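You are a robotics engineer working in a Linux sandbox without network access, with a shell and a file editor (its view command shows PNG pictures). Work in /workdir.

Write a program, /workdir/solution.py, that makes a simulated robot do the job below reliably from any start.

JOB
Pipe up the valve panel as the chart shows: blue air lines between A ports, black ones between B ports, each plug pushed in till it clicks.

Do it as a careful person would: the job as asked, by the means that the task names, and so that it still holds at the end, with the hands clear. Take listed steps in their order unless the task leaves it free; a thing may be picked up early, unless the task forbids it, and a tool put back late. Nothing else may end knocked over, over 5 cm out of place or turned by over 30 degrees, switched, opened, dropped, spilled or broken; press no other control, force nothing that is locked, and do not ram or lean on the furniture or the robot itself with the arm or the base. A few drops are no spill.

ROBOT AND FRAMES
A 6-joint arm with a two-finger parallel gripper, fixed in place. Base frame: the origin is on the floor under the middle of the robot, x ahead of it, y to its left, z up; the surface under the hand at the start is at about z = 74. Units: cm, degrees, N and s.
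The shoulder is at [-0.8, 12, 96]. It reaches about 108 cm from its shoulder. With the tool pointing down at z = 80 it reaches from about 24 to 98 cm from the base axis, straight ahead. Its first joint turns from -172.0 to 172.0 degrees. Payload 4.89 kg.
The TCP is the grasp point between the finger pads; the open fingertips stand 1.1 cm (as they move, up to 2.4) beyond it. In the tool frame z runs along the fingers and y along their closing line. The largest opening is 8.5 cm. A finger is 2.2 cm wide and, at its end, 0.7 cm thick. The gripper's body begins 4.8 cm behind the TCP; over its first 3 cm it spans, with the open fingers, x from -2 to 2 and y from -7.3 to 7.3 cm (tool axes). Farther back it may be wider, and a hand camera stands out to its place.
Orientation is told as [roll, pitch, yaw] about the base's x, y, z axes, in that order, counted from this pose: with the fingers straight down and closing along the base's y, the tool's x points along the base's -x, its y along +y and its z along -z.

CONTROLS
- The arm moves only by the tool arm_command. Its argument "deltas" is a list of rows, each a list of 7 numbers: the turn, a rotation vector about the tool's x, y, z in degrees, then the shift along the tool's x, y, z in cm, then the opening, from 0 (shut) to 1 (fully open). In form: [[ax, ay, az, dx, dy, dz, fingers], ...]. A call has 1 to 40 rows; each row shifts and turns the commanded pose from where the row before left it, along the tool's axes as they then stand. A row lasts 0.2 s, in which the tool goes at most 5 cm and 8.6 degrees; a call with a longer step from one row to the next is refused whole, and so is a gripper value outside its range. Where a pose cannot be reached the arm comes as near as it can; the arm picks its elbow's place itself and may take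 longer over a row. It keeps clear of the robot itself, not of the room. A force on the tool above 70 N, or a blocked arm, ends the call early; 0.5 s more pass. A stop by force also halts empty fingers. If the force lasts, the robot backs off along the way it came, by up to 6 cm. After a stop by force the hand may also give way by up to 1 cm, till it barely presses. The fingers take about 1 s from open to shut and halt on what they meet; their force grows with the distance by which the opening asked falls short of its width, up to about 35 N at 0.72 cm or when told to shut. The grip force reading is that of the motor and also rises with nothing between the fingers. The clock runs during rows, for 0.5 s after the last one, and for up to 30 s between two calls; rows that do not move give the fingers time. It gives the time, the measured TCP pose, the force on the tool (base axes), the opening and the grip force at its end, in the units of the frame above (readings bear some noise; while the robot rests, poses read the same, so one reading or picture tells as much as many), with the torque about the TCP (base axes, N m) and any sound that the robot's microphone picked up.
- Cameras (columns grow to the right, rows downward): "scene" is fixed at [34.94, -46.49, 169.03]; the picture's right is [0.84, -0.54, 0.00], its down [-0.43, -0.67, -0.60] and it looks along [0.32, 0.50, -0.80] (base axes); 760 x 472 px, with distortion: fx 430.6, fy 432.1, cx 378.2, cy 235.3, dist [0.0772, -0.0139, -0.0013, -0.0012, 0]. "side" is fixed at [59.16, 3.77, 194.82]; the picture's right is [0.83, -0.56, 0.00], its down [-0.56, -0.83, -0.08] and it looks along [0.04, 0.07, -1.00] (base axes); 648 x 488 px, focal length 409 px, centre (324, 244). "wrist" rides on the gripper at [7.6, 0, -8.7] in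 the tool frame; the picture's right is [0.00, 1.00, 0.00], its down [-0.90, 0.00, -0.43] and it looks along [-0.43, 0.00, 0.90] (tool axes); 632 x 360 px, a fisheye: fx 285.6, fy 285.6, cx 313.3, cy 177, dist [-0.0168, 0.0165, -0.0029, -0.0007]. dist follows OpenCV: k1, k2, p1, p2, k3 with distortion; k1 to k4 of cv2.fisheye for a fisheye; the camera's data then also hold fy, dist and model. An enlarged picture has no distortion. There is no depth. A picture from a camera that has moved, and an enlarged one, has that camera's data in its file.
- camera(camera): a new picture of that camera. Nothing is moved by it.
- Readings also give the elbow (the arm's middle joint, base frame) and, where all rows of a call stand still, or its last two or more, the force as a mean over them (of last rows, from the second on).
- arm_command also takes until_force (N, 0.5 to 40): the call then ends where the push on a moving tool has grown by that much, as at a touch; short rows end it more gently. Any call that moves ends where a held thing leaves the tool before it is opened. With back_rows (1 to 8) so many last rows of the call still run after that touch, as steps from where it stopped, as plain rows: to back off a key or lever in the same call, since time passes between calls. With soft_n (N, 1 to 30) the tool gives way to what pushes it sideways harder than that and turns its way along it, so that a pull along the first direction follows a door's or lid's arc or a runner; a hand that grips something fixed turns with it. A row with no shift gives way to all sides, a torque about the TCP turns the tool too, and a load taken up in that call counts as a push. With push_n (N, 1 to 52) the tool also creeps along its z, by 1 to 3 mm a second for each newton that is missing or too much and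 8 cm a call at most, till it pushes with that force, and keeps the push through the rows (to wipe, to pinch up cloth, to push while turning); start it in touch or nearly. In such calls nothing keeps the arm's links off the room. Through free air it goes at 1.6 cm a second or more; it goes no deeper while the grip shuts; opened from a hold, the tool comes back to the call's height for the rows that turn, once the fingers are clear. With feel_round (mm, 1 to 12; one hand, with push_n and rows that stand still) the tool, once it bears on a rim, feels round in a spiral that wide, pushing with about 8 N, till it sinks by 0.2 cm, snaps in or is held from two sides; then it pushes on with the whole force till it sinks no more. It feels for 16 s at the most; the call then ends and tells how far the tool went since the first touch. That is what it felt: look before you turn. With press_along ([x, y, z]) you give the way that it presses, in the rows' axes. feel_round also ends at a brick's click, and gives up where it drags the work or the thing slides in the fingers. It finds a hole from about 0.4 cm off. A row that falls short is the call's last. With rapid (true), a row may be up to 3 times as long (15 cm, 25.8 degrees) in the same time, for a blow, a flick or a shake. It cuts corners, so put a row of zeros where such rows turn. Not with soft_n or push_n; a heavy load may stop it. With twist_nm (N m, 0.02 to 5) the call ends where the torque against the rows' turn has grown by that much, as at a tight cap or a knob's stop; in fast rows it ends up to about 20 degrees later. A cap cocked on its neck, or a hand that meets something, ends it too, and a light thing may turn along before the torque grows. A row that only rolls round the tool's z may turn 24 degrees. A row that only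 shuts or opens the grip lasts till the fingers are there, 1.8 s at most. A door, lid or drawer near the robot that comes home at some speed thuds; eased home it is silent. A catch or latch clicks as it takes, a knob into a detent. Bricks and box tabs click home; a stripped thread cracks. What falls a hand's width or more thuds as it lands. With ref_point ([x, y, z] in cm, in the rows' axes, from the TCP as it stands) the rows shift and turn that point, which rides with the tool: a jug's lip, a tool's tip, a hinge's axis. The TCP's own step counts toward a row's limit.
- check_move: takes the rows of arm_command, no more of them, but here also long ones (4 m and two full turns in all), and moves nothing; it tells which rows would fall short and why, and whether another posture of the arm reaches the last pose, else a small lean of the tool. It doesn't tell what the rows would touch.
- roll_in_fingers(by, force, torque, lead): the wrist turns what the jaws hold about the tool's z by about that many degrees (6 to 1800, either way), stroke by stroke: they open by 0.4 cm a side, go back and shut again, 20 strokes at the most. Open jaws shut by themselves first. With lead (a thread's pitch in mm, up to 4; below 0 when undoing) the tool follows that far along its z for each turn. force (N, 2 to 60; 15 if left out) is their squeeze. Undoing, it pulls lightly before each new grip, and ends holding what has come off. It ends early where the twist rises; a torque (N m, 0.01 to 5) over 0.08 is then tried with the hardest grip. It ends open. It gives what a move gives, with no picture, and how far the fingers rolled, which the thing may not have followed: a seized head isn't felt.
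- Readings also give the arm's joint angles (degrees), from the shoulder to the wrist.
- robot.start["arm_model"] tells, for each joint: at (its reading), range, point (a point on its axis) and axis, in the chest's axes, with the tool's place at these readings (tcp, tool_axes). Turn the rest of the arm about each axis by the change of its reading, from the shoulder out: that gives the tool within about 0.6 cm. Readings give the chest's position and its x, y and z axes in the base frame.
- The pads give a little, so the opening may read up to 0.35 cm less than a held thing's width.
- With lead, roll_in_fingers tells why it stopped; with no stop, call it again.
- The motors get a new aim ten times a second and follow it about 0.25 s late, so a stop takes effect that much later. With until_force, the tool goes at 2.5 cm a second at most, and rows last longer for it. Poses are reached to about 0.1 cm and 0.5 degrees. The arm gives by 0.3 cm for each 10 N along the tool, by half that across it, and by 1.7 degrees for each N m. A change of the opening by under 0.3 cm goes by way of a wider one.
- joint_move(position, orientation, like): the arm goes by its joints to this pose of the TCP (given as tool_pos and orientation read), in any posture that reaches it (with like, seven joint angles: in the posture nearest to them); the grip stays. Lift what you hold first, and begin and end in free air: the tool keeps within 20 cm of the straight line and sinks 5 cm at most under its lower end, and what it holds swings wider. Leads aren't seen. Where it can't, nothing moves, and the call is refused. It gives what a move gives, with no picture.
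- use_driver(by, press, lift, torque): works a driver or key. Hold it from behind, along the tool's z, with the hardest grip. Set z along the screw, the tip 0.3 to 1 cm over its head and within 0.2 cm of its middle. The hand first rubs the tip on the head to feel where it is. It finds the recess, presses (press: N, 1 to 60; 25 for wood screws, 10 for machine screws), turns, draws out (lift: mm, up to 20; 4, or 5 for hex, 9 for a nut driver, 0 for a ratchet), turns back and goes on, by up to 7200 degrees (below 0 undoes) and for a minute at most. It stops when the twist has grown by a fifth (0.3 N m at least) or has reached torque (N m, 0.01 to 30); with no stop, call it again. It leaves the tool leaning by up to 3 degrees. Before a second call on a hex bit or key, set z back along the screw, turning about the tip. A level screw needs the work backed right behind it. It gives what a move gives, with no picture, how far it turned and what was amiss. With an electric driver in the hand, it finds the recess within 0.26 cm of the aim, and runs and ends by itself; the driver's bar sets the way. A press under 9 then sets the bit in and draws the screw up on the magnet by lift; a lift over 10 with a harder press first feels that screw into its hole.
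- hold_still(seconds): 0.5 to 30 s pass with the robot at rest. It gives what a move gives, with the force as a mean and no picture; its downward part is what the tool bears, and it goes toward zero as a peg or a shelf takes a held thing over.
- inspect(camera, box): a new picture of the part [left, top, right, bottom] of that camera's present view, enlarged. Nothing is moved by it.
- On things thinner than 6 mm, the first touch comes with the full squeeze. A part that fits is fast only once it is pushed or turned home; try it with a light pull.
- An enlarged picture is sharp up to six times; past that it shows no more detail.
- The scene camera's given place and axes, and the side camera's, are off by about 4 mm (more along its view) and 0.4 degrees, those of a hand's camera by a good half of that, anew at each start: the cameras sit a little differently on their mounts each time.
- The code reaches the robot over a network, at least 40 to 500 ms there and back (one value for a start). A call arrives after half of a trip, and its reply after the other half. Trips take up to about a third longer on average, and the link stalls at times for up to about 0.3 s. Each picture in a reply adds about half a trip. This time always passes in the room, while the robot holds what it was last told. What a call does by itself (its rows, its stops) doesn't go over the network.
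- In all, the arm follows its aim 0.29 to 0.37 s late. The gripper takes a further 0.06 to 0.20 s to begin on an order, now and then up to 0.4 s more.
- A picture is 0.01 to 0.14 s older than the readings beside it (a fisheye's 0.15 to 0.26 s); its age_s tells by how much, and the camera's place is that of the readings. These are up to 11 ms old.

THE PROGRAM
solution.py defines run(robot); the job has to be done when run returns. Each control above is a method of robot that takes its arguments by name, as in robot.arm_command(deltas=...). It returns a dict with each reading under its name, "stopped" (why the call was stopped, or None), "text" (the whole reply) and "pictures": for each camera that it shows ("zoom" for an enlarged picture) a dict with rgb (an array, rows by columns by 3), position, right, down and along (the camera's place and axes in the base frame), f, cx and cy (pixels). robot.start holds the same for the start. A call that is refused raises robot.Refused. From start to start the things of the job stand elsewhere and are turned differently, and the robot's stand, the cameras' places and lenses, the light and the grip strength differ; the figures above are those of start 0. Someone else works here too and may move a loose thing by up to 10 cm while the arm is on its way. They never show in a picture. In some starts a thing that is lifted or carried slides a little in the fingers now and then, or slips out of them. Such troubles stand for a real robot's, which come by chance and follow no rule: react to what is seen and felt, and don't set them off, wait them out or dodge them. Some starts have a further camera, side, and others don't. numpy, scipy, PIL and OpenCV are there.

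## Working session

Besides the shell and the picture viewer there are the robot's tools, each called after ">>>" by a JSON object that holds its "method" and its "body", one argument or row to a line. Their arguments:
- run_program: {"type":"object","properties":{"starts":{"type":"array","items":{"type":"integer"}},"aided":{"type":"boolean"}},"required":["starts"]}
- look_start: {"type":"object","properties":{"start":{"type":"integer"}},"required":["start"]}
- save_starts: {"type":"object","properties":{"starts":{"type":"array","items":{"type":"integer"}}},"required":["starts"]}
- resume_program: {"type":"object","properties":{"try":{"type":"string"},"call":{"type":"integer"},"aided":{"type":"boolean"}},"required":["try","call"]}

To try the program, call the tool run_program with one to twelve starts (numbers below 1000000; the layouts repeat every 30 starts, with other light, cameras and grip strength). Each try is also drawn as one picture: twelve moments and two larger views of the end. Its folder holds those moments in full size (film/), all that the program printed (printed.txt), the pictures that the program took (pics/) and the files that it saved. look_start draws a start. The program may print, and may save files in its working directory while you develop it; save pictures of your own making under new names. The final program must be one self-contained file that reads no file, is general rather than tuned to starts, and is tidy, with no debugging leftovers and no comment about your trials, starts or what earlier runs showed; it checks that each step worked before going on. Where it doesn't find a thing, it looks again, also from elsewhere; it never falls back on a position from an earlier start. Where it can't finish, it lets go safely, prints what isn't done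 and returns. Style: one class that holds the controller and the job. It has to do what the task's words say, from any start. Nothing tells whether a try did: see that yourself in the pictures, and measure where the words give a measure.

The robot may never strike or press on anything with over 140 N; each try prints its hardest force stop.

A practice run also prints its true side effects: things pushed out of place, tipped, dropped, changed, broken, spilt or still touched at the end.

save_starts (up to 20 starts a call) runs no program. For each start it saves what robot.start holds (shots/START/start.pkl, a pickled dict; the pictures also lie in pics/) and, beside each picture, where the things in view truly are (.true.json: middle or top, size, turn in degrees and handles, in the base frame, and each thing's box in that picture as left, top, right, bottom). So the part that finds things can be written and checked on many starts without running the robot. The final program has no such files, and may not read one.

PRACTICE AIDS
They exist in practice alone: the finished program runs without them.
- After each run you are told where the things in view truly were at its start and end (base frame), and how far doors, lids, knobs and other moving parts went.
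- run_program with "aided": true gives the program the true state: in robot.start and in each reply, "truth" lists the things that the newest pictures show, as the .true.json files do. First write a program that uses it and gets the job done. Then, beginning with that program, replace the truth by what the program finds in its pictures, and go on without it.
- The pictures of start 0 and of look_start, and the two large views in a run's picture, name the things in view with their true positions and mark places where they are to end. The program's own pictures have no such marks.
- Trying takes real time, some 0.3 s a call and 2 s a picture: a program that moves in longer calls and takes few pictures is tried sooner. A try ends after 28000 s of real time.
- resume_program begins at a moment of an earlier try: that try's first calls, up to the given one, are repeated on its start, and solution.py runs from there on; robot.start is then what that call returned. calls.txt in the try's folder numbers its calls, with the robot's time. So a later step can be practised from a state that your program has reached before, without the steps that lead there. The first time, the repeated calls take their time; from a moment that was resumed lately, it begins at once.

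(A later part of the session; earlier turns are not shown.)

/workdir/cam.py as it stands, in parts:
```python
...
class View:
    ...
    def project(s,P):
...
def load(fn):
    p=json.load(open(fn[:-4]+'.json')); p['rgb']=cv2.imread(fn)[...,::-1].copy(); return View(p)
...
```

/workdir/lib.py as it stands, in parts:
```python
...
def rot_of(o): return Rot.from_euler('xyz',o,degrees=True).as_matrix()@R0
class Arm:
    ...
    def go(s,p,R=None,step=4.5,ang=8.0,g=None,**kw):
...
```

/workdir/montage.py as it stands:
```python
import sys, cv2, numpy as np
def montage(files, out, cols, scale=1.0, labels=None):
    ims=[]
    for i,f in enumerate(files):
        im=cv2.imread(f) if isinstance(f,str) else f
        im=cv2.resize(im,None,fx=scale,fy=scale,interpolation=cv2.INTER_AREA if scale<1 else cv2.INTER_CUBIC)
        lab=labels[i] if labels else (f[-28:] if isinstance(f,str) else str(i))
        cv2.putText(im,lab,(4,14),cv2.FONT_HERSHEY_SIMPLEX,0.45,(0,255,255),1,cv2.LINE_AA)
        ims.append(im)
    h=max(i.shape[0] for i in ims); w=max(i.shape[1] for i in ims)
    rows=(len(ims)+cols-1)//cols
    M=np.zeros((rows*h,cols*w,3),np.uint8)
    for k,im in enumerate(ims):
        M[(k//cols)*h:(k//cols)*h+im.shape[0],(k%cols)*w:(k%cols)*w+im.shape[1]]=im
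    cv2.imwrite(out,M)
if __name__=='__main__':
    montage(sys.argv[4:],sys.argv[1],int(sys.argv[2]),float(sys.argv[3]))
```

View /workdir/tmp/m.png

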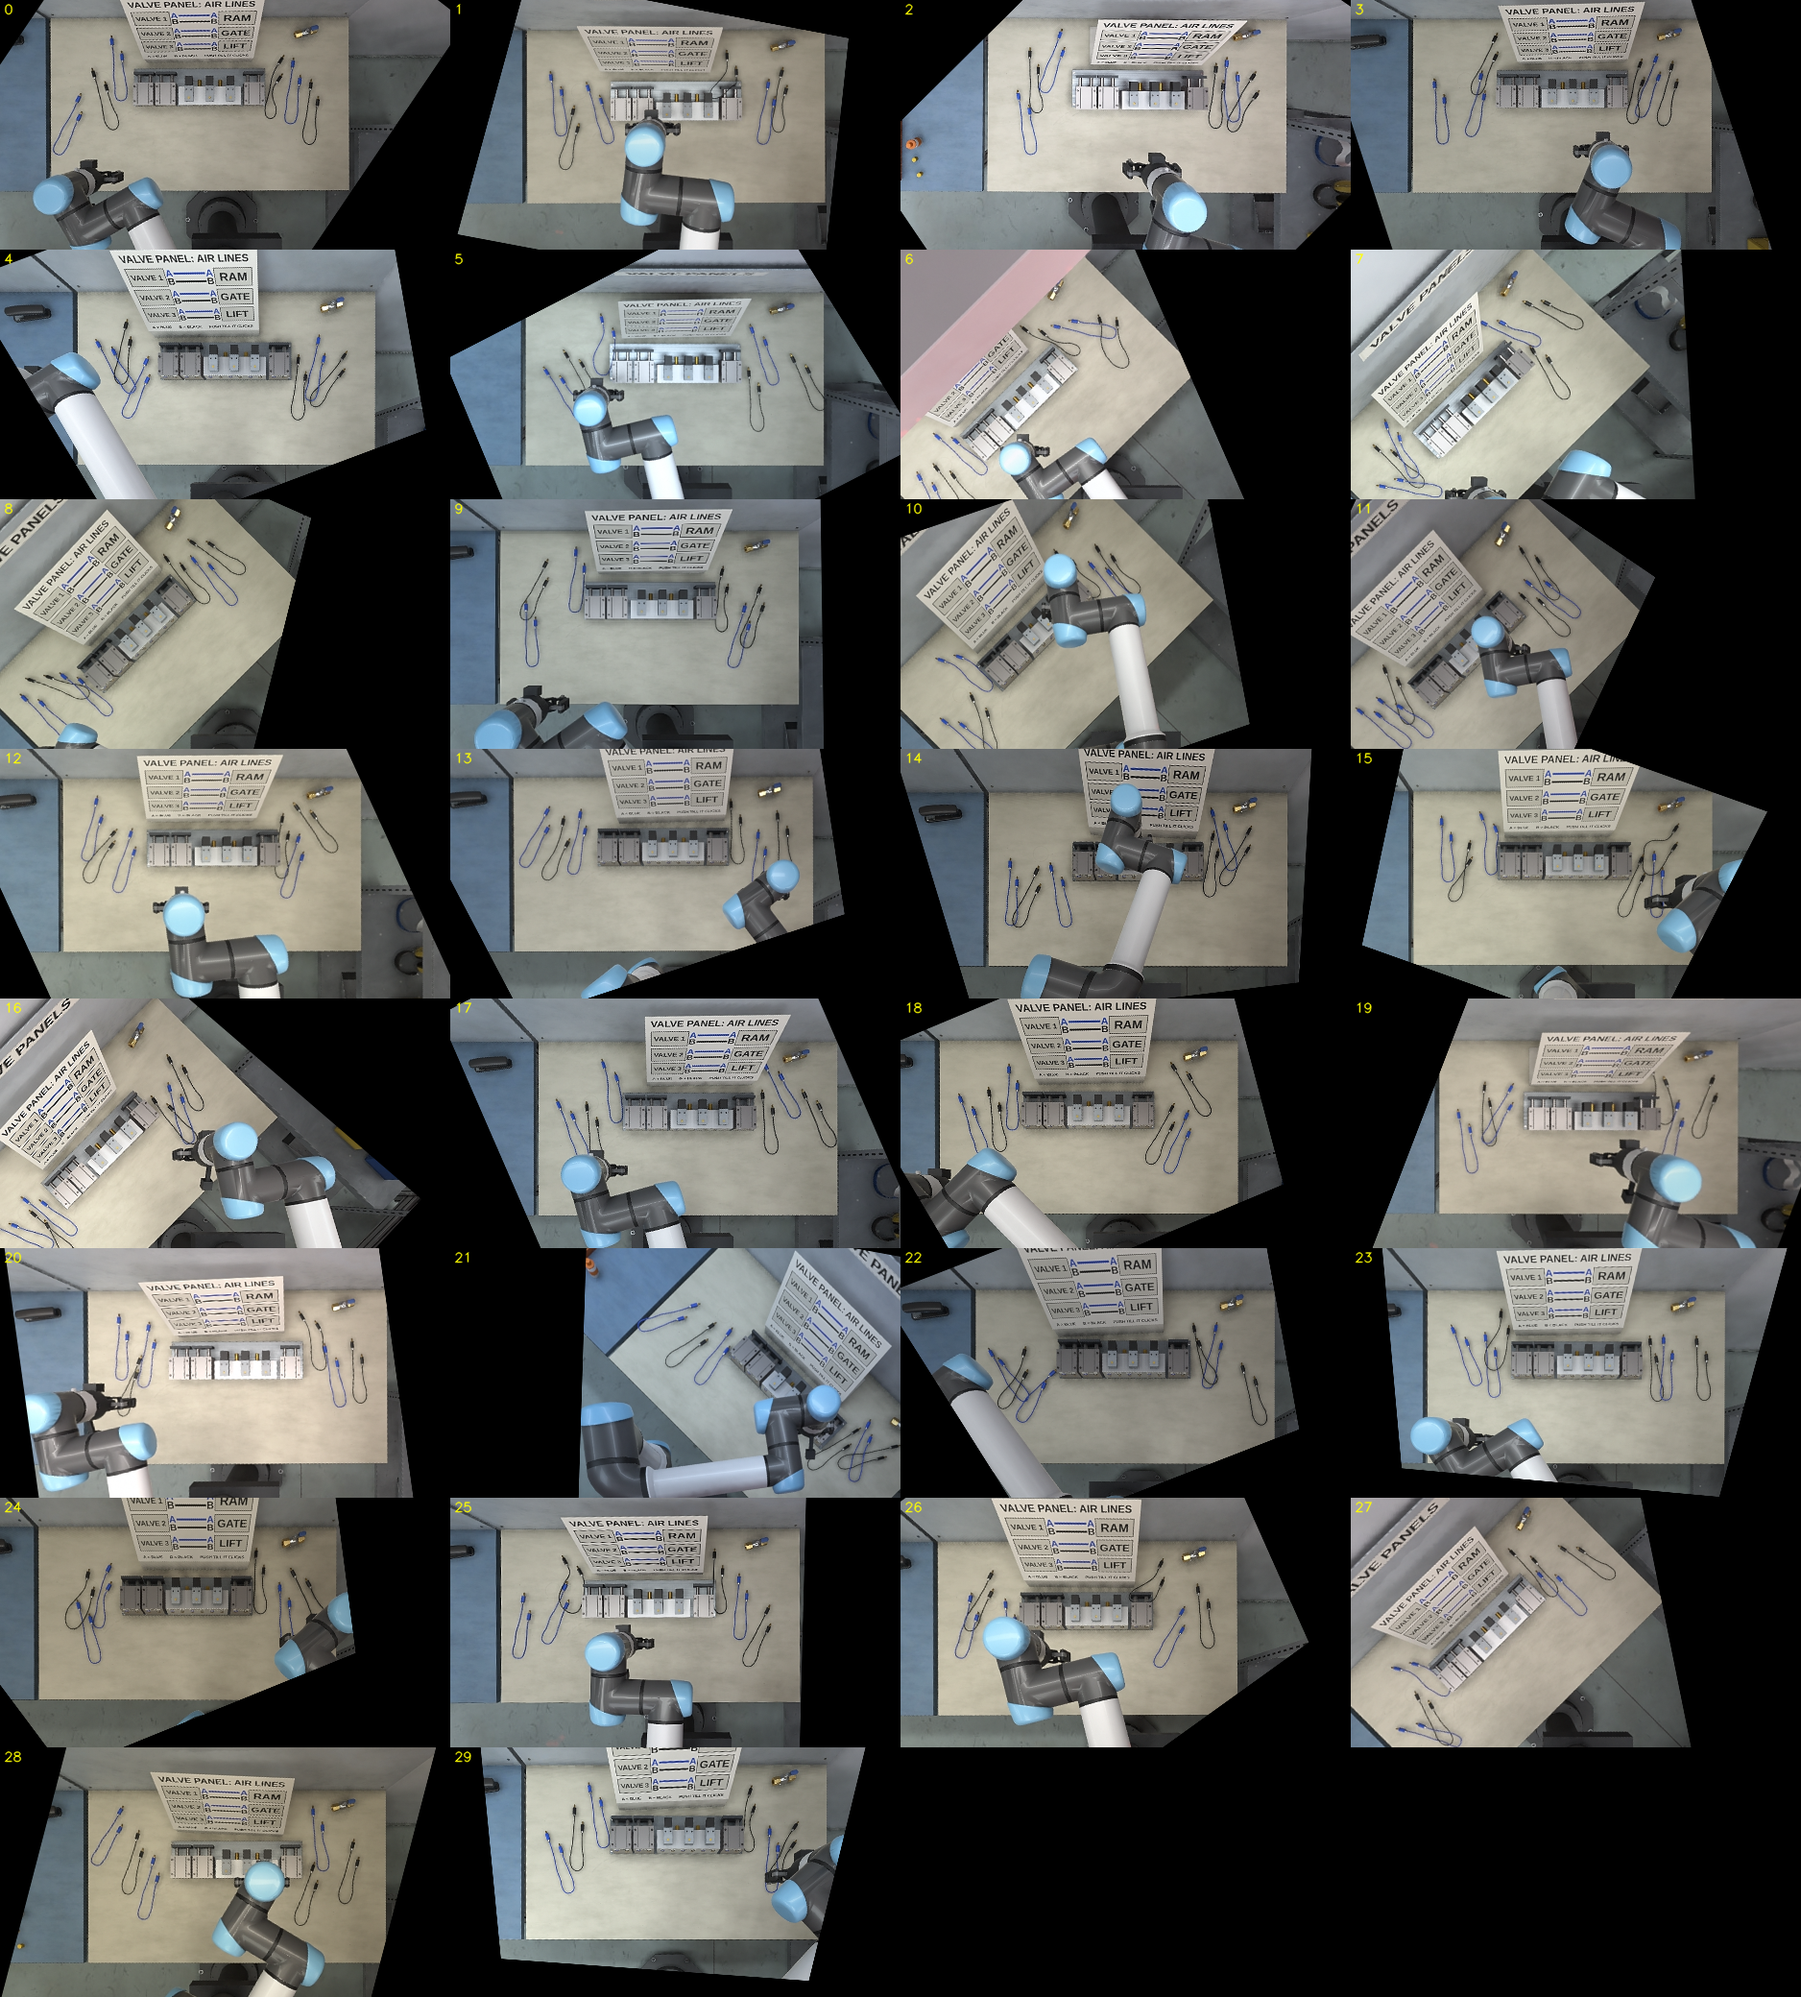

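```bash
cd /workdir; python3 - <<'E'
import json,glob
import numpy as np
for i in range(30):
    P={}
    for f in glob.glob(f'/workdir/shots/{i}/pics/*.true.json'):
        for t in json.load(open(f))['things']:
            if 'plug' in t['name']: P[tuple(t['centre'])]=t
    print(i,len(P),'z',sorted(set(k[2] for k in P)),'tilt',sorted(set(t.get('tilt') for t in P.values())),'maxr %.0f minr %.0f'%(max(np.hypot(k[0]-6,k[1]) for k in P),min(np.hypot(k[0]-6,k[1]) for k in P)), set(tuple(t['size']) for t in P.values()))
E
cat lib.py > solution.py; cat >> solution.py <<'E'
def run(robot):
    a=Arm(robot)
    out=[]
    def shot(box=None,cam='wrist'):
        r=robot.camera(camera=cam) if box is None else robot.inspect(camera=cam,box=box)
        out.append((a.last,r))
    def hold(): a.last=robot.hold_still(seconds=0.5)
    t=time.time()
    for p,o,box in [([55,22,90],[0,-25,0],[170,60,460,350]),([55,10,90],[0,-25,0],[170,60,460,350]),([55,-4,90],[0,-25,0],[170,60,460,350]),
                ([60,22,84],[0,-20,0],[200,110,430,300]),([60,10,84],[0,-20,0],[200,110,430,300]),([60,-6,84],[0,-20,0],[200,110,430,300]),
                ([60,10,84],[0,-10,30],[170,60,460,350]),([60,10,84],[0,-10,-30],[170,60,460,350]),([63,10,81],[0,0,0],[200,130,430,330]),
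                ([61,10,82],[0,-40,0],[200,60,430,290])]:
        a.go(p,rot_of(o)); hold(); shot(box); print(a.last['tool_pos'],a.last['orientation'],time.time()-t)
    a.go([55,10,85],rot_of([0,0,0]),g=0); hold(); hold(); shot(); shot([260,140,370,270]); print(a.last['text'])
    shot([200,120,330,250],'scene')
    r=a.go([55,10,75],step=0.3,until_force=3); print(r['text'])
    hold(); print(a.last['text'])
    a.go([55,10,85])
    pickle.dump(out,open('out.pkl','wb'))
E
```

```text
0 10 z [74.6] tilt [90] maxr 99 minr 76 {(1.4, 1.2, 4.6)}
1 10 z [74.6] tilt [90] maxr 89 minr 66 {(1.4, 1.2, 4.6)}
2 10 z [74.6] tilt [90] maxr 94 minr 71 {(1.4, 1.2, 4.6)}
3 10 z [74.6] tilt [88, 90] maxr 95 minr 75 {(1.4, 1.2, 4.6)}
4 10 z [74.6, 74.7] tilt [87, 90] maxr 84 minr 61 {(1.4, 1.2, 4.6)}
5 10 z [74.6] tilt [90] maxr 82 minr 59 {(1.4, 1.2, 4.6)}
6 10 z [74.6] tilt [90] maxr 83 minr 70 {(1.4, 1.2, 4.6)}
7 10 z [74.6, 74.7] tilt [87, 90] maxr 84 minr 61 {(1.4, 1.2, 4.6)}
8 10 z [74.6, 74.7] tilt [87, 90] maxr 84 minr 66 {(1.4, 1.2, 4.6)}
9 10 z [74.6, 74.7] tilt [87, 90] maxr 94 minr 61 {(1.4, 1.2, 4.6)}
10 10 z [74.6] tilt [90] maxr 86 minr 58 {(1.4, 1.2, 4.6)}
11 10 z [74.6, 74.7, 74.8] tilt [87, 88, 90] maxr 87 minr 64 {(1.4, 1.2, 4.6)}
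12 10 z [74.6] tilt [90] maxr 98 minr 68 {(1.4, 1.2, 4.6)}
13 10 z [74.6] tilt [90] maxr 94 minr 72 {(1.4, 1.2, 4.6)}
14 10 z [74.6] tilt [90] maxr 86 minr 57 {(1.4, 1.2, 4.6)}
15 10 z [74.6] tilt [90, 91] maxr 92 minr 59 {(1.4, 1.2, 4.6)}
16 10 z [74.6] tilt [87, 88, 90] maxr 92 minr 64 {(1.4, 1.2, 4.6)}
17 10 z [74.6] tilt [90] maxr 85 minr 63 {(1.4, 1.2, 4.6)}
18 10 z [74.6] tilt [90] maxr 92 minr 55 {(1.4, 1.2, 4.6)}
19 10 z [74.6, 74.7] tilt [87, 90] maxr 81 minr 66 {(1.4, 1.2, 4.6)}
20 10 z [74.6] tilt [90] maxr 87 minr 64 {(1.4, 1.2, 4.6)}
21 10 z [74.6, 74.7] tilt [86, 90] maxr 85 minr 66 {(1.4, 1.2, 4.6)}
22 10 z [74.6, 74.7] tilt [86, 88, 90] maxr 81 minr 59 {(1.4, 1.2, 4.6)}
23 10 z [74.6] tilt [90] maxr 87 minr 68 {(1.4, 1.2, 4.6)}
24 10 z [74.6] tilt [90] maxr 91 minr 66 {(1.4, 1.2, 4.6)}
25 10 z [74.6] tilt [90] maxr 91 minr 71 {(1.4, 1.2, 4.6)}
26 10 z [74.6, 74.7] tilt [87, 90] maxr 91 minr 56 {(1.4, 1.2, 4.6)}
27 10 z [74.6, 74.7] tilt [86, 90] maxr 86 minr 62 {(1.4, 1.2, 4.6)}
28 10 z [74.6] tilt [90] maxr 89 minr 58 {(1.4, 1.2, 4.6)}
29 10 z [74.6] tilt [90] maxr 94 minr 75 {(1.4, 1.2, 4.6)}
```

>>> {"method": "run_program", "body": {
  "starts": [0]
}}

```text
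start 0: the program ran to its end; ended at 51 s after 39 calls; force stops 0; side effects: none; picture: runs/004_start0/film.png
truly, at the start (base frame, cm): blue air line middle [56.8, 63.8, 74.2]; blue air plug middle [70.8, 58.5, 74.6], turned -116.0 degrees; blue air plug middle [63.4, 58.2, 74.6], turned -116.0 degrees; black air line middle [66.7, 47.2, 74.2]; black air plug middle [80.7, 52.5, 74.6], turned -75.0 degrees; black air plug middle [75.4, 47.4, 74.6], turned -75.0 degrees; blue air line middle [78.9, 42.5, 74.2]; blue air plug middle [93.7, 45.1, 74.6], turned -85.0 degrees; blue air plug middle [87.5, 41.1, 74.6], turned -85.0 degrees; black air line middle [71.5, -18.8, 74.2]; black air plug middle [85.9, -22.6, 74.6], turned -124.0 degrees; black air plug middle [78.5, -22.0, 74.6], turned -124.0 degrees; blue air line middle [69.5, -27.0, 74.2]; blue air plug middle [84.5, -27.3, 74.6], turned -97.0 degrees; blue air plug middle [77.6, -30.1, 74.6], turned -97.0 degrees; black air line middle [61.0, -34.2, 74.2]
truly, at the end (base frame, cm): blue air line middle [56.8, 63.8, 74.2]; blue air plug middle [70.8, 58.5, 74.6], turned -116.0 degrees; blue air plug middle [63.4, 58.2, 74.6], turned -116.0 degrees; black air line middle [66.7, 47.2, 74.2]; black air plug middle [80.7, 52.5, 74.6], turned -75.0 degrees; black air plug middle [75.4, 47.4, 74.6], turned -75.0 degrees; blue air line middle [78.9, 42.5, 74.2]; blue air plug middle [93.7, 45.1, 74.6], turned -85.0 degrees; blue air plug middle [87.5, 41.1, 74.6], turned -85.0 degrees; black air line middle [71.5, -18.8, 74.2]; black air plug middle [85.9, -22.6, 74.6], turned -124.0 degrees; black air plug middle [78.5, -22.0, 74.6], turned -124.0 degrees; blue air line middle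 [69.5, -27.0, 74.2]; blue air plug middle [84.5, -27.3, 74.6], turned -97.0 degrees; blue air plug middle [77.6, -30.1, 74.6], turned -97.0 degrees; black air line middle [61.0, -34.2, 74.2]
[55.17, 21.99, 89.97] [-0.2, -24.9, 0.3] 4.706212997436523
[54.91, 10.06, 89.75] [-0.1, -25.0, -0.1] 9.512940883636475
[54.87, -3.89, 89.93] [-0.1, -25.0, -0.1] 13.927204847335815
[59.96, 21.86, 84.11] [-0.2, -20.0, -0.1] 19.361209392547607
[59.95, 9.89, 84.21] [-0.1, -20.1, 0.0] 23.59910011291504
[60.12, -6.1, 84.35] [-0.1, -20.1, 0.0] 29.144221544265747
[59.93, 10.06, 83.78] [-0.1, -10.2, 30.1] 33.67335629463196
[60.01, 9.98, 84.0] [0.2, -10.1, -30.1] 39.40459084510803
[63.0, 9.99, 81.03] [0.0, -0.1, -0.1] 43.558066606521606
[61.07, 10.03, 82.06] [0.0, -39.9, -0.2] 48.541611194610596
time: 39.9
tool_pos: [54.95, 9.91, 85.04]
orientation: [-0.1, -0.1, -0.1]
force: [-0.3, -0.6, 0.7]
mean force: [0.11, -0.11, 0.08]
torque: [0.0, -0.01, 0.0]
gripper_width: 0.02
grasp_force: 27.7
joint angles: [-4.1, 14.4, 0.0, 121.1, 135.6, 90.1, -3.9]
elbow: [16.38, -0.04, 137.23]
chest position: [0.0, 0.02, 96.0]
chest axes: [[1.0, 0.0, 0.0], [0.0, 1.0, 0.0], [0.0, 0.0, 1.0]]
time: 48.3
tool_pos: [55.06, 9.94, 76.4]
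orientation: [-0.1, -0.1, -0.1]
force: [0.6, 0.3, 0.2]
torque: [0.0, 0.02, 0.01]
gripper_width: 0.02
grasp_force: 27.4
joint angles: [-4.0, 25.5, 0.0, 124.0, 149.6, 90.1, -3.9]
elbow: [24.4, -0.52, 134.57]
joints allow a turn about the tool's z of: [180.0, -170.0]
chest position: [0.0, 0.02, 96.0]
chest axes: [[1.0, 0.0, 0.0], [0.0, 1.0, 0.0], [0.0, 0.0, 1.0]]
stopped in row 32: the force on the tool changed by as much as was asked; the commanded pose now lies on the row's line, as far along as the tool got
time: 49.5
tool_pos: [55.06, 9.94, 76.4]
orientation: [-0.1, -0.1, -0.1]
force: [0.2, 0.5, -0.4]
mean force: [0.18, 0.31, 0.09]
torque: [0.01, -0.01, 0.01]
gripper_width: 0.02
grasp_force: 27.3
joint angles: [-4.0, 25.5, 0.0, 124.0, 149.7, 90.1, -3.9]
elbow: [24.4, -0.52, 134.57]
chest position: [0.0, 0.02, 96.0]
chest axes: [[1.0, 0.0, 0.0], [0.0, 1.0, 0.0], [0.0, 0.0, 1.0]]
```

```bash
cd /workdir; P=runs/004_start0/pics; ls $P | grep png | tr '\n' ' '; python3 montage.py tmp/m.png 4 0.75 $(ls $P/*.png | tail -n +4)
```

```text
000_scene.png 000_side.png 000_wrist.png 003_zoom.png 007_zoom.png 010_zoom.png 014_zoom.png 017_zoom.png 021_zoom.png 024_zoom.png 028_zoom.png 031_zoom.png 035_zoom.png 040_wrist.png 041_zoom.png 042_zoom.png 
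```

View /workdir/tmp/m.png

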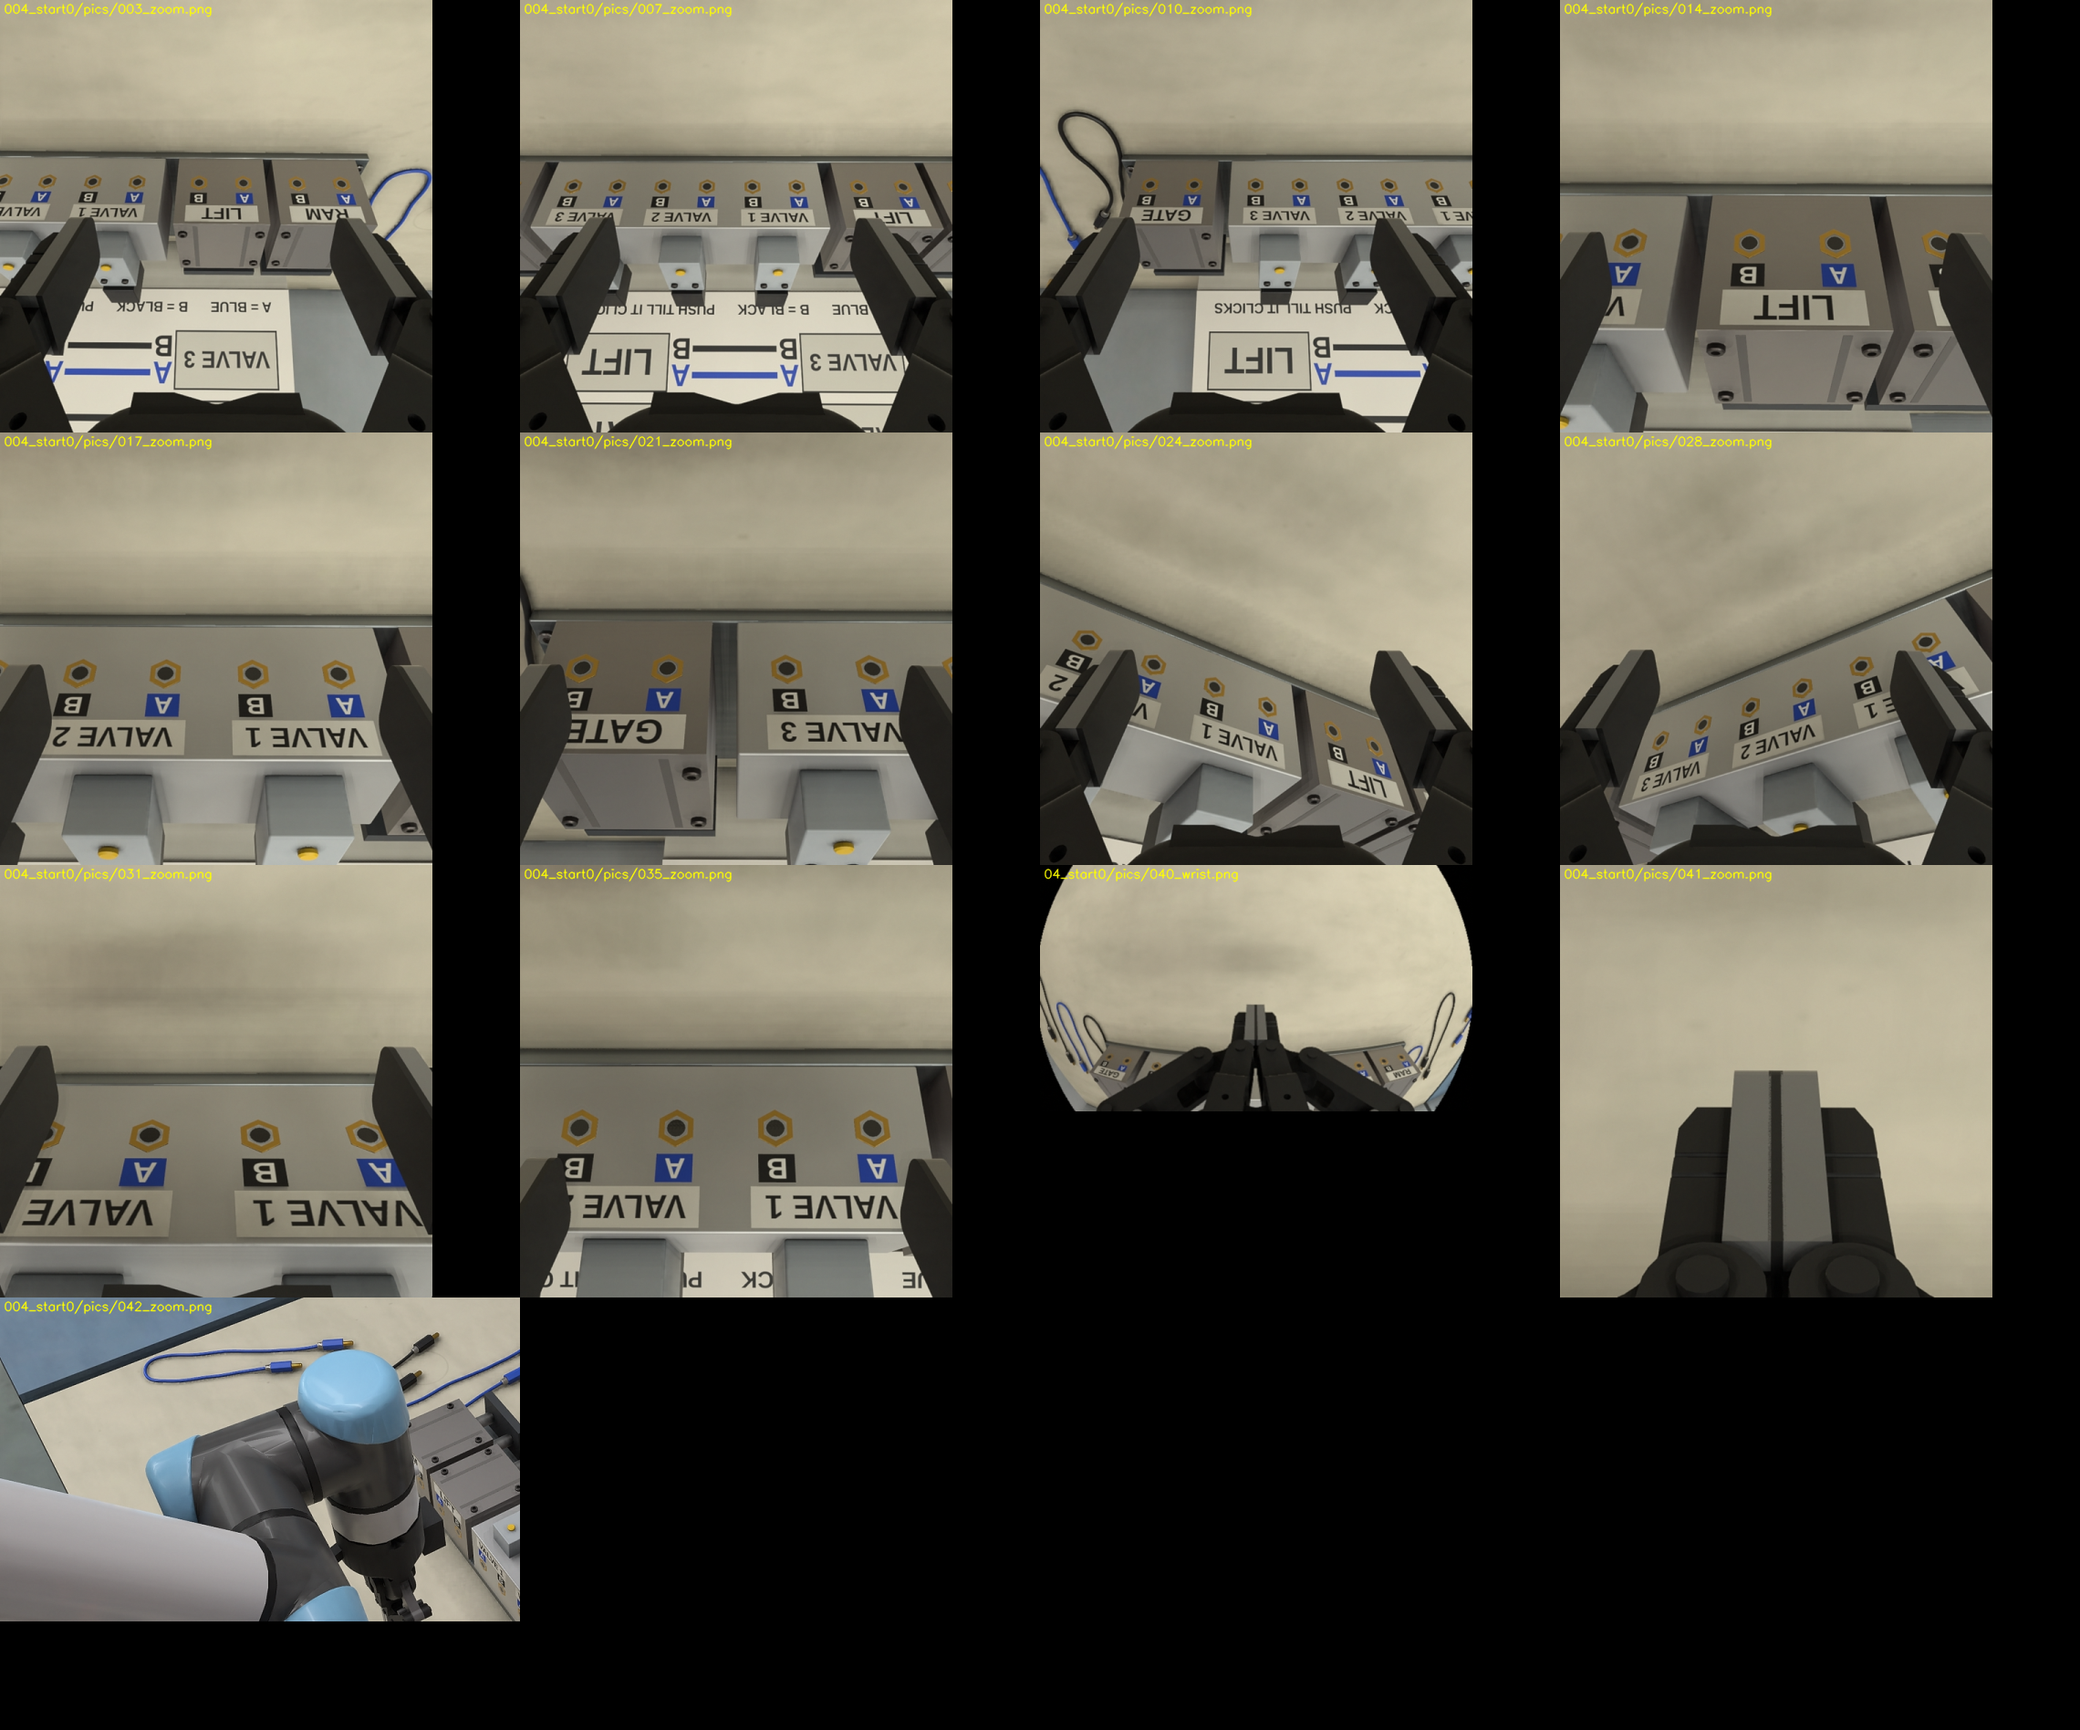

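```bash
cd /workdir; cat > ba.py <<'E'
from cam import *
from lib import rot_of
import pickle,sys
from scipy.optimize import least_squares
from scipy.spatial.transform import Rotation as Rot
out=pickle.load(open('runs/004_start0/out.pkl','rb'))
Y0=np.array([32.6,28.8,24.2,20.4,15.3,11.5,7.6,3.8,0,-3.8,-8.9,-12.7])
obs=[];views=[]
def rect(v,c,n=np.array([1,0,0.]),res=0.02,half=1.2):
    g=np.arange(-half,half+1e-6,res); U,W=np.meshgrid(g,g)
    P=c+U[...,None]*np.array([0,-1,0.])+W[...,None]*np.array([0,0,-1.])
    px=v.project(P).astype(np.float32)
    return cv2.remap(v.rgb,px[...,0],px[...,1],cv2.INTER_CUBIC),P
tiles=[]
for k,(st,r) in enumerate(out[:10]):
    v=View(r['pictures']['zoom']); views.append(v)
    R=rot_of(st['orientation']); 
    print(k,(R.T@(v.c-st['tool_pos'])).round(2),(v.M@R)[2].round(4))
    for j,y in enumerate(Y0):
        im,P=rect(v,np.array([67.5,y,77.55]))
        f=im.astype(float); b=(f[...,0]-f[...,2])/(f[...,0]+10)
        m=(b>0.42).astype(np.uint8)
        cs,h=cv2.findContours(m,cv2.RETR_CCOMP,cv2.CHAIN_APPROX_NONE)
        for c,hh in zip(cs,h[0] if h is not None else []):
            if hh[3]>=0 and cv2.contourArea(c)>800:
                M=cv2.moments(c); x,yy=M['m10']/M['m00'],M['m01']/M['m00']
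                g=f.sum(-1); Yy,Xx=np.mgrid[:121,:121]; rr=np.hypot(Xx-x,Yy-yy)
                lo=np.median(g[rr<8]); hi=np.median(g[(rr>18)&(rr<21)])
                w=np.clip(((lo+hi)/2-g)/(hi-lo)*2+0.5,0,1)*(rr<20)
                x2,y2=(w*Xx).sum()/w.sum(),(w*Yy).sum()/w.sum()
                Pw=P[60,60]+(x2-60)*0.02*np.array([0,-1,0.])+(y2-60)*0.02*np.array([0,0,-1.])
                obs.append((k,j,v.project(Pw))); tiles.append(im[...,::-1])
                if k>7: print('   ',j,round(x2-x,2),round(y2-yy,2),'hole r',np.sqrt(w.sum()/np.pi)*0.02)
from montage import montage
montage(tiles[-16:],'tmp/m.png',8,1.5)
def res(x):
    out=[]
    dR=Rot.from_rotvec(np.radians(x[3:6])).as_matrix()
    for k,j,px in obs:
        v=views[k]; P=np.array([x[6]+x[8]*x[9+j]/100,x[9+j],x[7]])
        q=dR@(v.M@(P-v.c)-x[:3])
        out+=list((q[:2]/q[2]*v.f+v.pp-px)*q[2]/v.f*10)
    return np.array(out)
s=least_squares(res,np.r_[np.zeros(6),67.5,77.55,0,Y0])
np.set_printoptions(precision=3,suppress=True,linewidth=150)
print(s.x,np.diff(s.x[9:]),s.fun.std())
for k in range(10): print(k,np.array([s.fun[2*i:2*i+2] for i,o in enumerate(obs) if o[0]==k]).ravel())
print(np.sqrt(np.diag(np.linalg.inv(s.jac.T@s.jac)))*0.1)
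E
python3 ba.py
```

```text
0 [ 7.56 -0.05 -8.6 ] [-0.4327 -0.0025  0.9015]
1 [ 7.57 -0.09 -8.58] [-4.320e-01 -9.000e-04  9.019e-01]
2 [ 7.54 -0.06 -8.61] [-0.4322 -0.0013  0.9018]
3 [ 7.55 -0.08 -8.6 ] [-0.4325 -0.0013  0.9017]
4 [ 7.53 -0.04 -8.58] [-0.432  -0.0018  0.9019]
5 [ 7.55 -0.07 -8.62] [-0.4323 -0.0018  0.9017]
6 [ 7.56 -0.09 -8.6 ] [-0.4325 -0.0028  0.9016]
7 [ 7.52 -0.01 -8.61] [-4.319e-01 -4.000e-04  9.019e-01]
8 [ 7.49 -0.04 -8.62] [-0.4319 -0.0022  0.9019]
    4 -0.24 0.53 hole r 0.3511281551153936
    5 -0.12 0.09 hole r 0.35169494885544794
    6 -0.11 0.16 hole r 0.3524154775999424
9 [ 7.58 -0.07 -8.62] [-0.4321 -0.001   0.9018]
    4 0.03 0.15 hole r 0.353076314449185
    5 0.11 0.09 hole r 0.3535416032293815
    6 -0.12 0.07 hole r 0.3531538923875254
    7 0.18 0.17 hole r 0.3545243694964287
[ -0.09    0.092   0.129  -0.05   -0.168   0.229  67.559  77.588  -0.078  32.868  29.065  24.461  20.66   15.361  11.561   7.662   3.862  -0.037
  -3.837  -9.137 -12.937] [-3.802 -4.604 -3.802 -5.299 -3.8   -3.899 -3.8   -3.899 -3.8   -5.3   -3.8  ] 0.11476333709718306
0 [ 0.001 -0.075  0.001 -0.077 -0.028 -0.079 -0.05  -0.091 -0.064 -0.069 -0.099 -0.154 -0.152 -0.133]
1 [0.118 0.243 0.146 0.206 0.218 0.24  0.249 0.179 0.258 0.147 0.248 0.139 0.226 0.149 0.189 0.138]
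2 [-0.193 -0.182 -0.127 -0.175 -0.091 -0.168 -0.051 -0.17  -0.017 -0.172 -0.026 -0.172 -0.029 -0.168]
3 [-0.026  0.038 -0.06   0.045 -0.088  0.079]
4 [-0.1    0.059 -0.09   0.01  -0.1    0.004 -0.136  0.016]
5 [-0.08   0.097 -0.023  0.094  0.026  0.085  0.029  0.088]
6 [-0.064 -0.055 -0.038 -0.02  -0.02   0.038  0.03   0.025 -0.003  0.033 -0.036  0.04 ]
7 [ 0.003  0.013 -0.034 -0.01  -0.022  0.019 -0.049  0.058 -0.077  0.112 -0.136  0.154]
8 [ 0.17  -0.11   0.165 -0.126  0.115 -0.074]
9 [-0.131  0.001 -0.037 -0.056  0.026 -0.09   0.061 -0.123]
[0.01  0.014 0.011 0.021 0.016 0.014 0.006 0.017 0.027 0.013 0.013 0.01  0.01  0.009 0.009 0.009 0.009 0.01  0.01  0.011 0.011]
```

View /workdir/tmp/m.png

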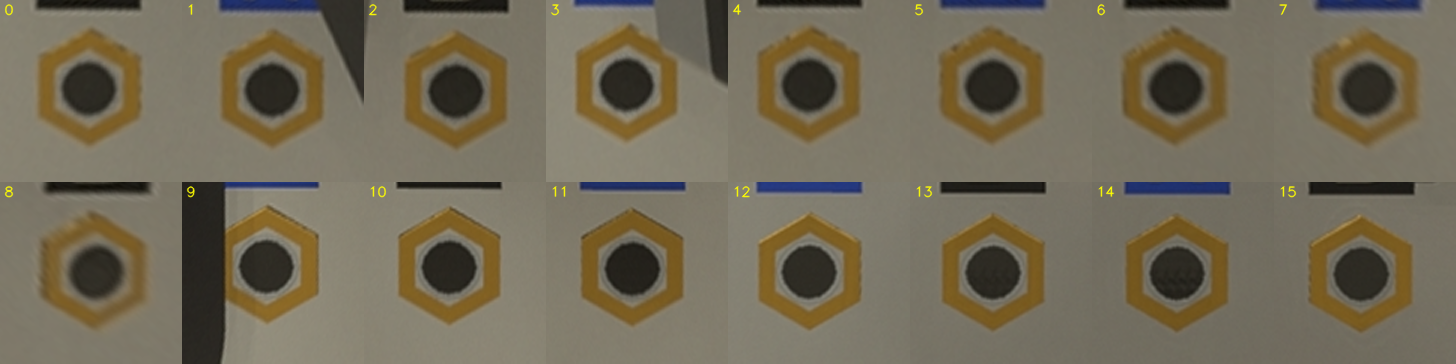

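```bash
cd /workdir; cat > t3.py <<'E'
from cam import *
v=load('runs/003_start0/pics/018_zoom.png')
h=np.radians(-26); a=np.array([np.cos(h),np.sin(h),0]); b=np.array([-a[1],a[0],0])
U,W=np.meshgrid(np.arange(-4,4,0.01),np.arange(1.5,-1.5,-0.01))
T=[]
for c in ([63.4,58.2,74.6],[70.8,58.5,74.6]):
    px=v.project(np.array(c)+U[...,None]*a+W[...,None]*b).astype(np.float32)
    im=cv2.remap(v.rgb[...,::-1],px[...,0],px[...,1],cv2.INTER_CUBIC)
    for i in range(0,800,50): cv2.line(im,(i,0),(i,20 if i%100 else 40),(0,0,255),1)
    for i in range(0,300,50): cv2.line(im,(0,i),(20,i),(0,0,255),1)
    T.append(im)
cv2.imwrite('tmp/m.png',np.vstack(T))
E
python3 t3.py
cat lib.py > solution.py; cat >> solution.py <<'E'
def run(robot):
    a=Arm(robot)
    out=[]
    def shot(box=None,cam='wrist'):
        r=robot.camera(camera=cam) if box is None else robot.inspect(camera=cam,box=box)
        out.append((a.last,r))
    def hold(): a.last=robot.hold_still(seconds=0.5)
    def P(n):
        l=a.last; print(n,l['time'],l['tool_pos'],l['orientation'],'F',l['force'],l.get('mean force'),l['torque'],l['gripper_width'],l['grasp_force'],l['stopped'],[x for x in l['text'].split('\n') if 'sound' in x or 'click' in x or 'hear' in x])
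    def fine(p,R=None):
        p=np.array(p,float); a.go(p,R); P('go')
        for i in range(3):
            e=p-np.array(a.last['tool_pos'])
            if np.abs(e).max()<0.025: break
            a.go(a.p+e); P(' fine')
    side=[170,60,470,360]
    R=rot_of([0,0,-26]); c=np.array([63.4,58.2,0])-0.15*np.array([0.9,-0.44,0])
    a.go(c+[0,0,85],R,g=0.35); fine(c+[0,0,79]); shot([250,130,380,290])
    fine(c+[0,0,76.5]); shot([260,150,370,270])
    a.go(a.p,g=0); P('shut'); shot([260,150,370,270])
    a.go(c+[0,0,82]); P('lift'); shot([260,150,370,270]); shot([150,80,350,200],'scene')
    a.go([55,45,82],rot_of([0,0,0]),step=2); P('carry'); shot([150,80,350,200],'scene')
    a.go([60,32.87,82],step=2); P('carry'); shot([150,80,350,250],'scene'); shot()
    fine([63.5,32.87,79.4]); shot([260,150,370,270]); shot([240,150,390,300])
    shot([200,100,360,240],'scene');shot([200,100,360,240],'side')
    pickle.dump(out,open('out.pkl','wb'))
E
```

```text
(no output)
```

View /workdir/tmp/m.png

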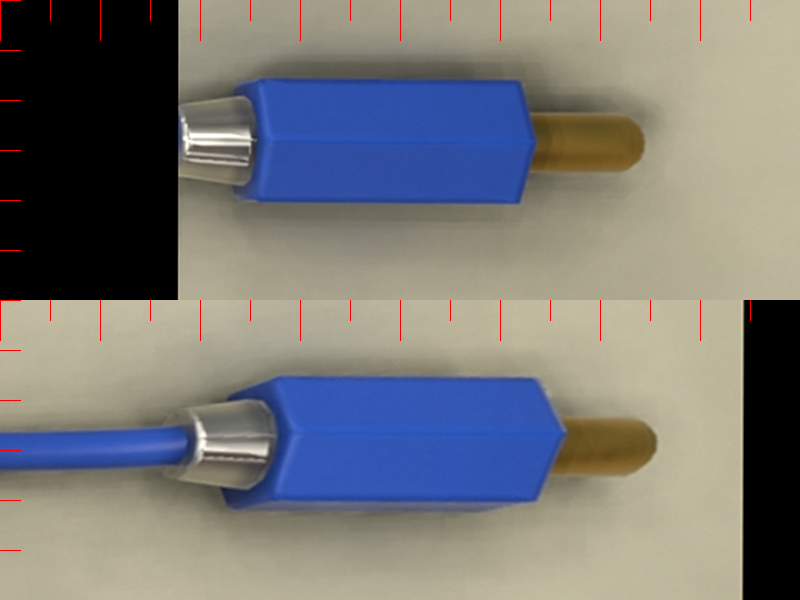

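>>> {"method": "run_program", "body": {
  "starts": [0],
  "aided": true
}}

```text
start 0: the program ran to its end; ended at 29 s after 29 calls; force stops 0; side effects: vp plug0b is still touched; picture: runs/005_start0/film.png
truly, at the start (base frame, cm): blue air line middle [56.8, 63.8, 74.2]; blue air plug middle [70.8, 58.5, 74.6], turned -116.0 degrees; blue air plug middle [63.4, 58.2, 74.6], turned -116.0 degrees; black air line middle [66.7, 47.2, 74.2]; black air plug middle [80.7, 52.5, 74.6], turned -75.0 degrees; black air plug middle [75.4, 47.4, 74.6], turned -75.0 degrees; blue air line middle [78.9, 42.5, 74.2]; blue air plug middle [93.7, 45.1, 74.6], turned -85.0 degrees; blue air plug middle [87.5, 41.1, 74.6], turned -85.0 degrees; black air line middle [71.5, -18.8, 74.2]; black air plug middle [85.9, -22.6, 74.6], turned -124.0 degrees; black air plug middle [78.5, -22.0, 74.6], turned -124.0 degrees; blue air line middle [69.5, -27.0, 74.2]; blue air plug middle [84.5, -27.3, 74.6], turned -97.0 degrees; blue air plug middle [77.6, -30.1, 74.6], turned -97.0 degrees; black air line middle [61.0, -34.2, 74.2]
truly, at the end (base frame, cm): blue air line middle [54.9, 42.2, 74.8]; blue air plug middle [65.7, 56.6, 74.6], turned -46.0 degrees; blue air plug middle [63.6, 32.9, 77.4], turned -90.0 degrees; black air line middle [66.7, 47.2, 74.2]; black air plug middle [80.7, 52.5, 74.6], turned -75.0 degrees; black air plug middle [75.4, 47.4, 74.6], turned -75.0 degrees; blue air line middle [78.9, 42.5, 74.2]; blue air plug middle [93.7, 45.1, 74.6], turned -85.0 degrees; blue air plug middle [87.5, 41.1, 74.6], turned -85.0 degrees; black air line middle [71.5, -18.8, 74.2]; black air plug middle [85.9, -22.6, 74.6], turned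 -124.0 degrees; black air plug middle [78.5, -22.0, 74.6], turned -124.0 degrees; blue air line middle [69.5, -27.0, 74.2]; blue air plug middle [84.5, -27.3, 74.6], turned -97.0 degrees; blue air plug middle [77.6, -30.1, 74.6], turned -97.0 degrees; black air line middle [61.0, -34.2, 74.2]
go 3.8 [63.24, 58.19, 78.82] [-0.1, 0.1, -25.9] F [0.2, 0.0, -1.0] None [-0.01, 0.01, -0.02] 2.92 0.1 None []
 fine 4.9 [63.36, 58.36, 79.06] [0.0, 0.1, -25.9] F [-0.6, -0.3, 0.2] None [0.01, -0.05, -0.02] 2.92 0.1 None []
 fine 6.0 [63.25, 58.2, 79.05] [0.1, 0.1, -25.9] F [-1.4, 0.1, -0.4] None [-0.01, 0.01, 0.0] 2.92 0.1 None []
 fine 7.1 [63.22, 58.35, 79.0] [0.0, 0.1, -25.9] F [-1.1, -0.8, -0.2] None [0.01, 0.0, 0.0] 2.92 0.1 None []
go 8.7 [63.27, 58.2, 76.54] [0.0, 0.1, -25.9] F [1.0, 0.6, -0.2] None [-0.05, -0.01, 0.02] 2.92 0.1 None []
 fine 9.8 [63.25, 58.3, 76.45] [0.0, 0.1, -25.9] F [0.0, -0.2, -0.1] None [0.01, 0.0, 0.0] 2.92 0.1 None []
 fine 10.9 [63.27, 58.3, 76.48] [0.0, 0.1, -25.9] F [-0.5, -0.2, 0.7] None [-0.03, 0.0, 0.03] 2.92 0.0 None []
 fine 12.1 [63.27, 58.3, 76.48] [0.0, 0.1, -25.9] F [-0.2, 0.1, -1.5] None [0.02, 0.01, -0.03] 2.92 0.1 None []
shut 14.2 [63.25, 58.33, 76.58] [0.1, 0.1, -25.9] F [-0.7, 0.0, 1.5] [0.04, -0.16, 0.58] [-0.02, 0.0, 0.0] 1.41 34.2 None []
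lift 15.9 [63.35, 58.24, 82.04] [0.0, 0.1, -25.9] F [-0.2, 0.2, 0.6] None [0.01, -0.02, 0.04] 1.41 34.8 None []
carry 19.2 [55.15, 45.11, 81.96] [0.0, 0.0, -0.3] F [-0.5, 0.6, -0.5] None [-0.02, 0.0, -0.02] 1.41 34.9 None []
carry 21.9 [60.01, 32.88, 82.11] [0.0, 0.0, -0.3] F [-0.1, -0.2, 0.5] None [0.03, -0.03, 0.03] 1.41 35.3 None []
go 23.9 [63.53, 32.84, 79.54] [0.0, 0.1, -0.3] F [-0.9, 0.0, -0.2] None [-0.02, -0.03, 0.0] 1.41 34.4 None []
 fine 25.0 [63.53, 32.94, 79.28] [0.0, 0.0, -0.3] F [0.3, 0.2, -0.5] None [-0.01, 0.0, 0.01] 1.41 34.8 None []
 fine 26.1 [63.56, 32.82, 79.48] [0.0, 0.0, -0.3] F [-0.3, 0.5, 0.2] None [0.01, 0.02, 0.03] 1.41 34.5 None []
 fine 27.2 [63.48, 32.88, 79.36] [0.0, 0.0, -0.3] F [-0.5, -0.2, -0.3] None [0.0, -0.02, 0.02] 1.41 34.3 None []
```

```bash
cd /workdir; P=runs/005_start0/pics; python3 montage.py tmp/m.png 4 0.65 $(ls $P/*.png | tail -n +4)
```

```text
(no output)
```

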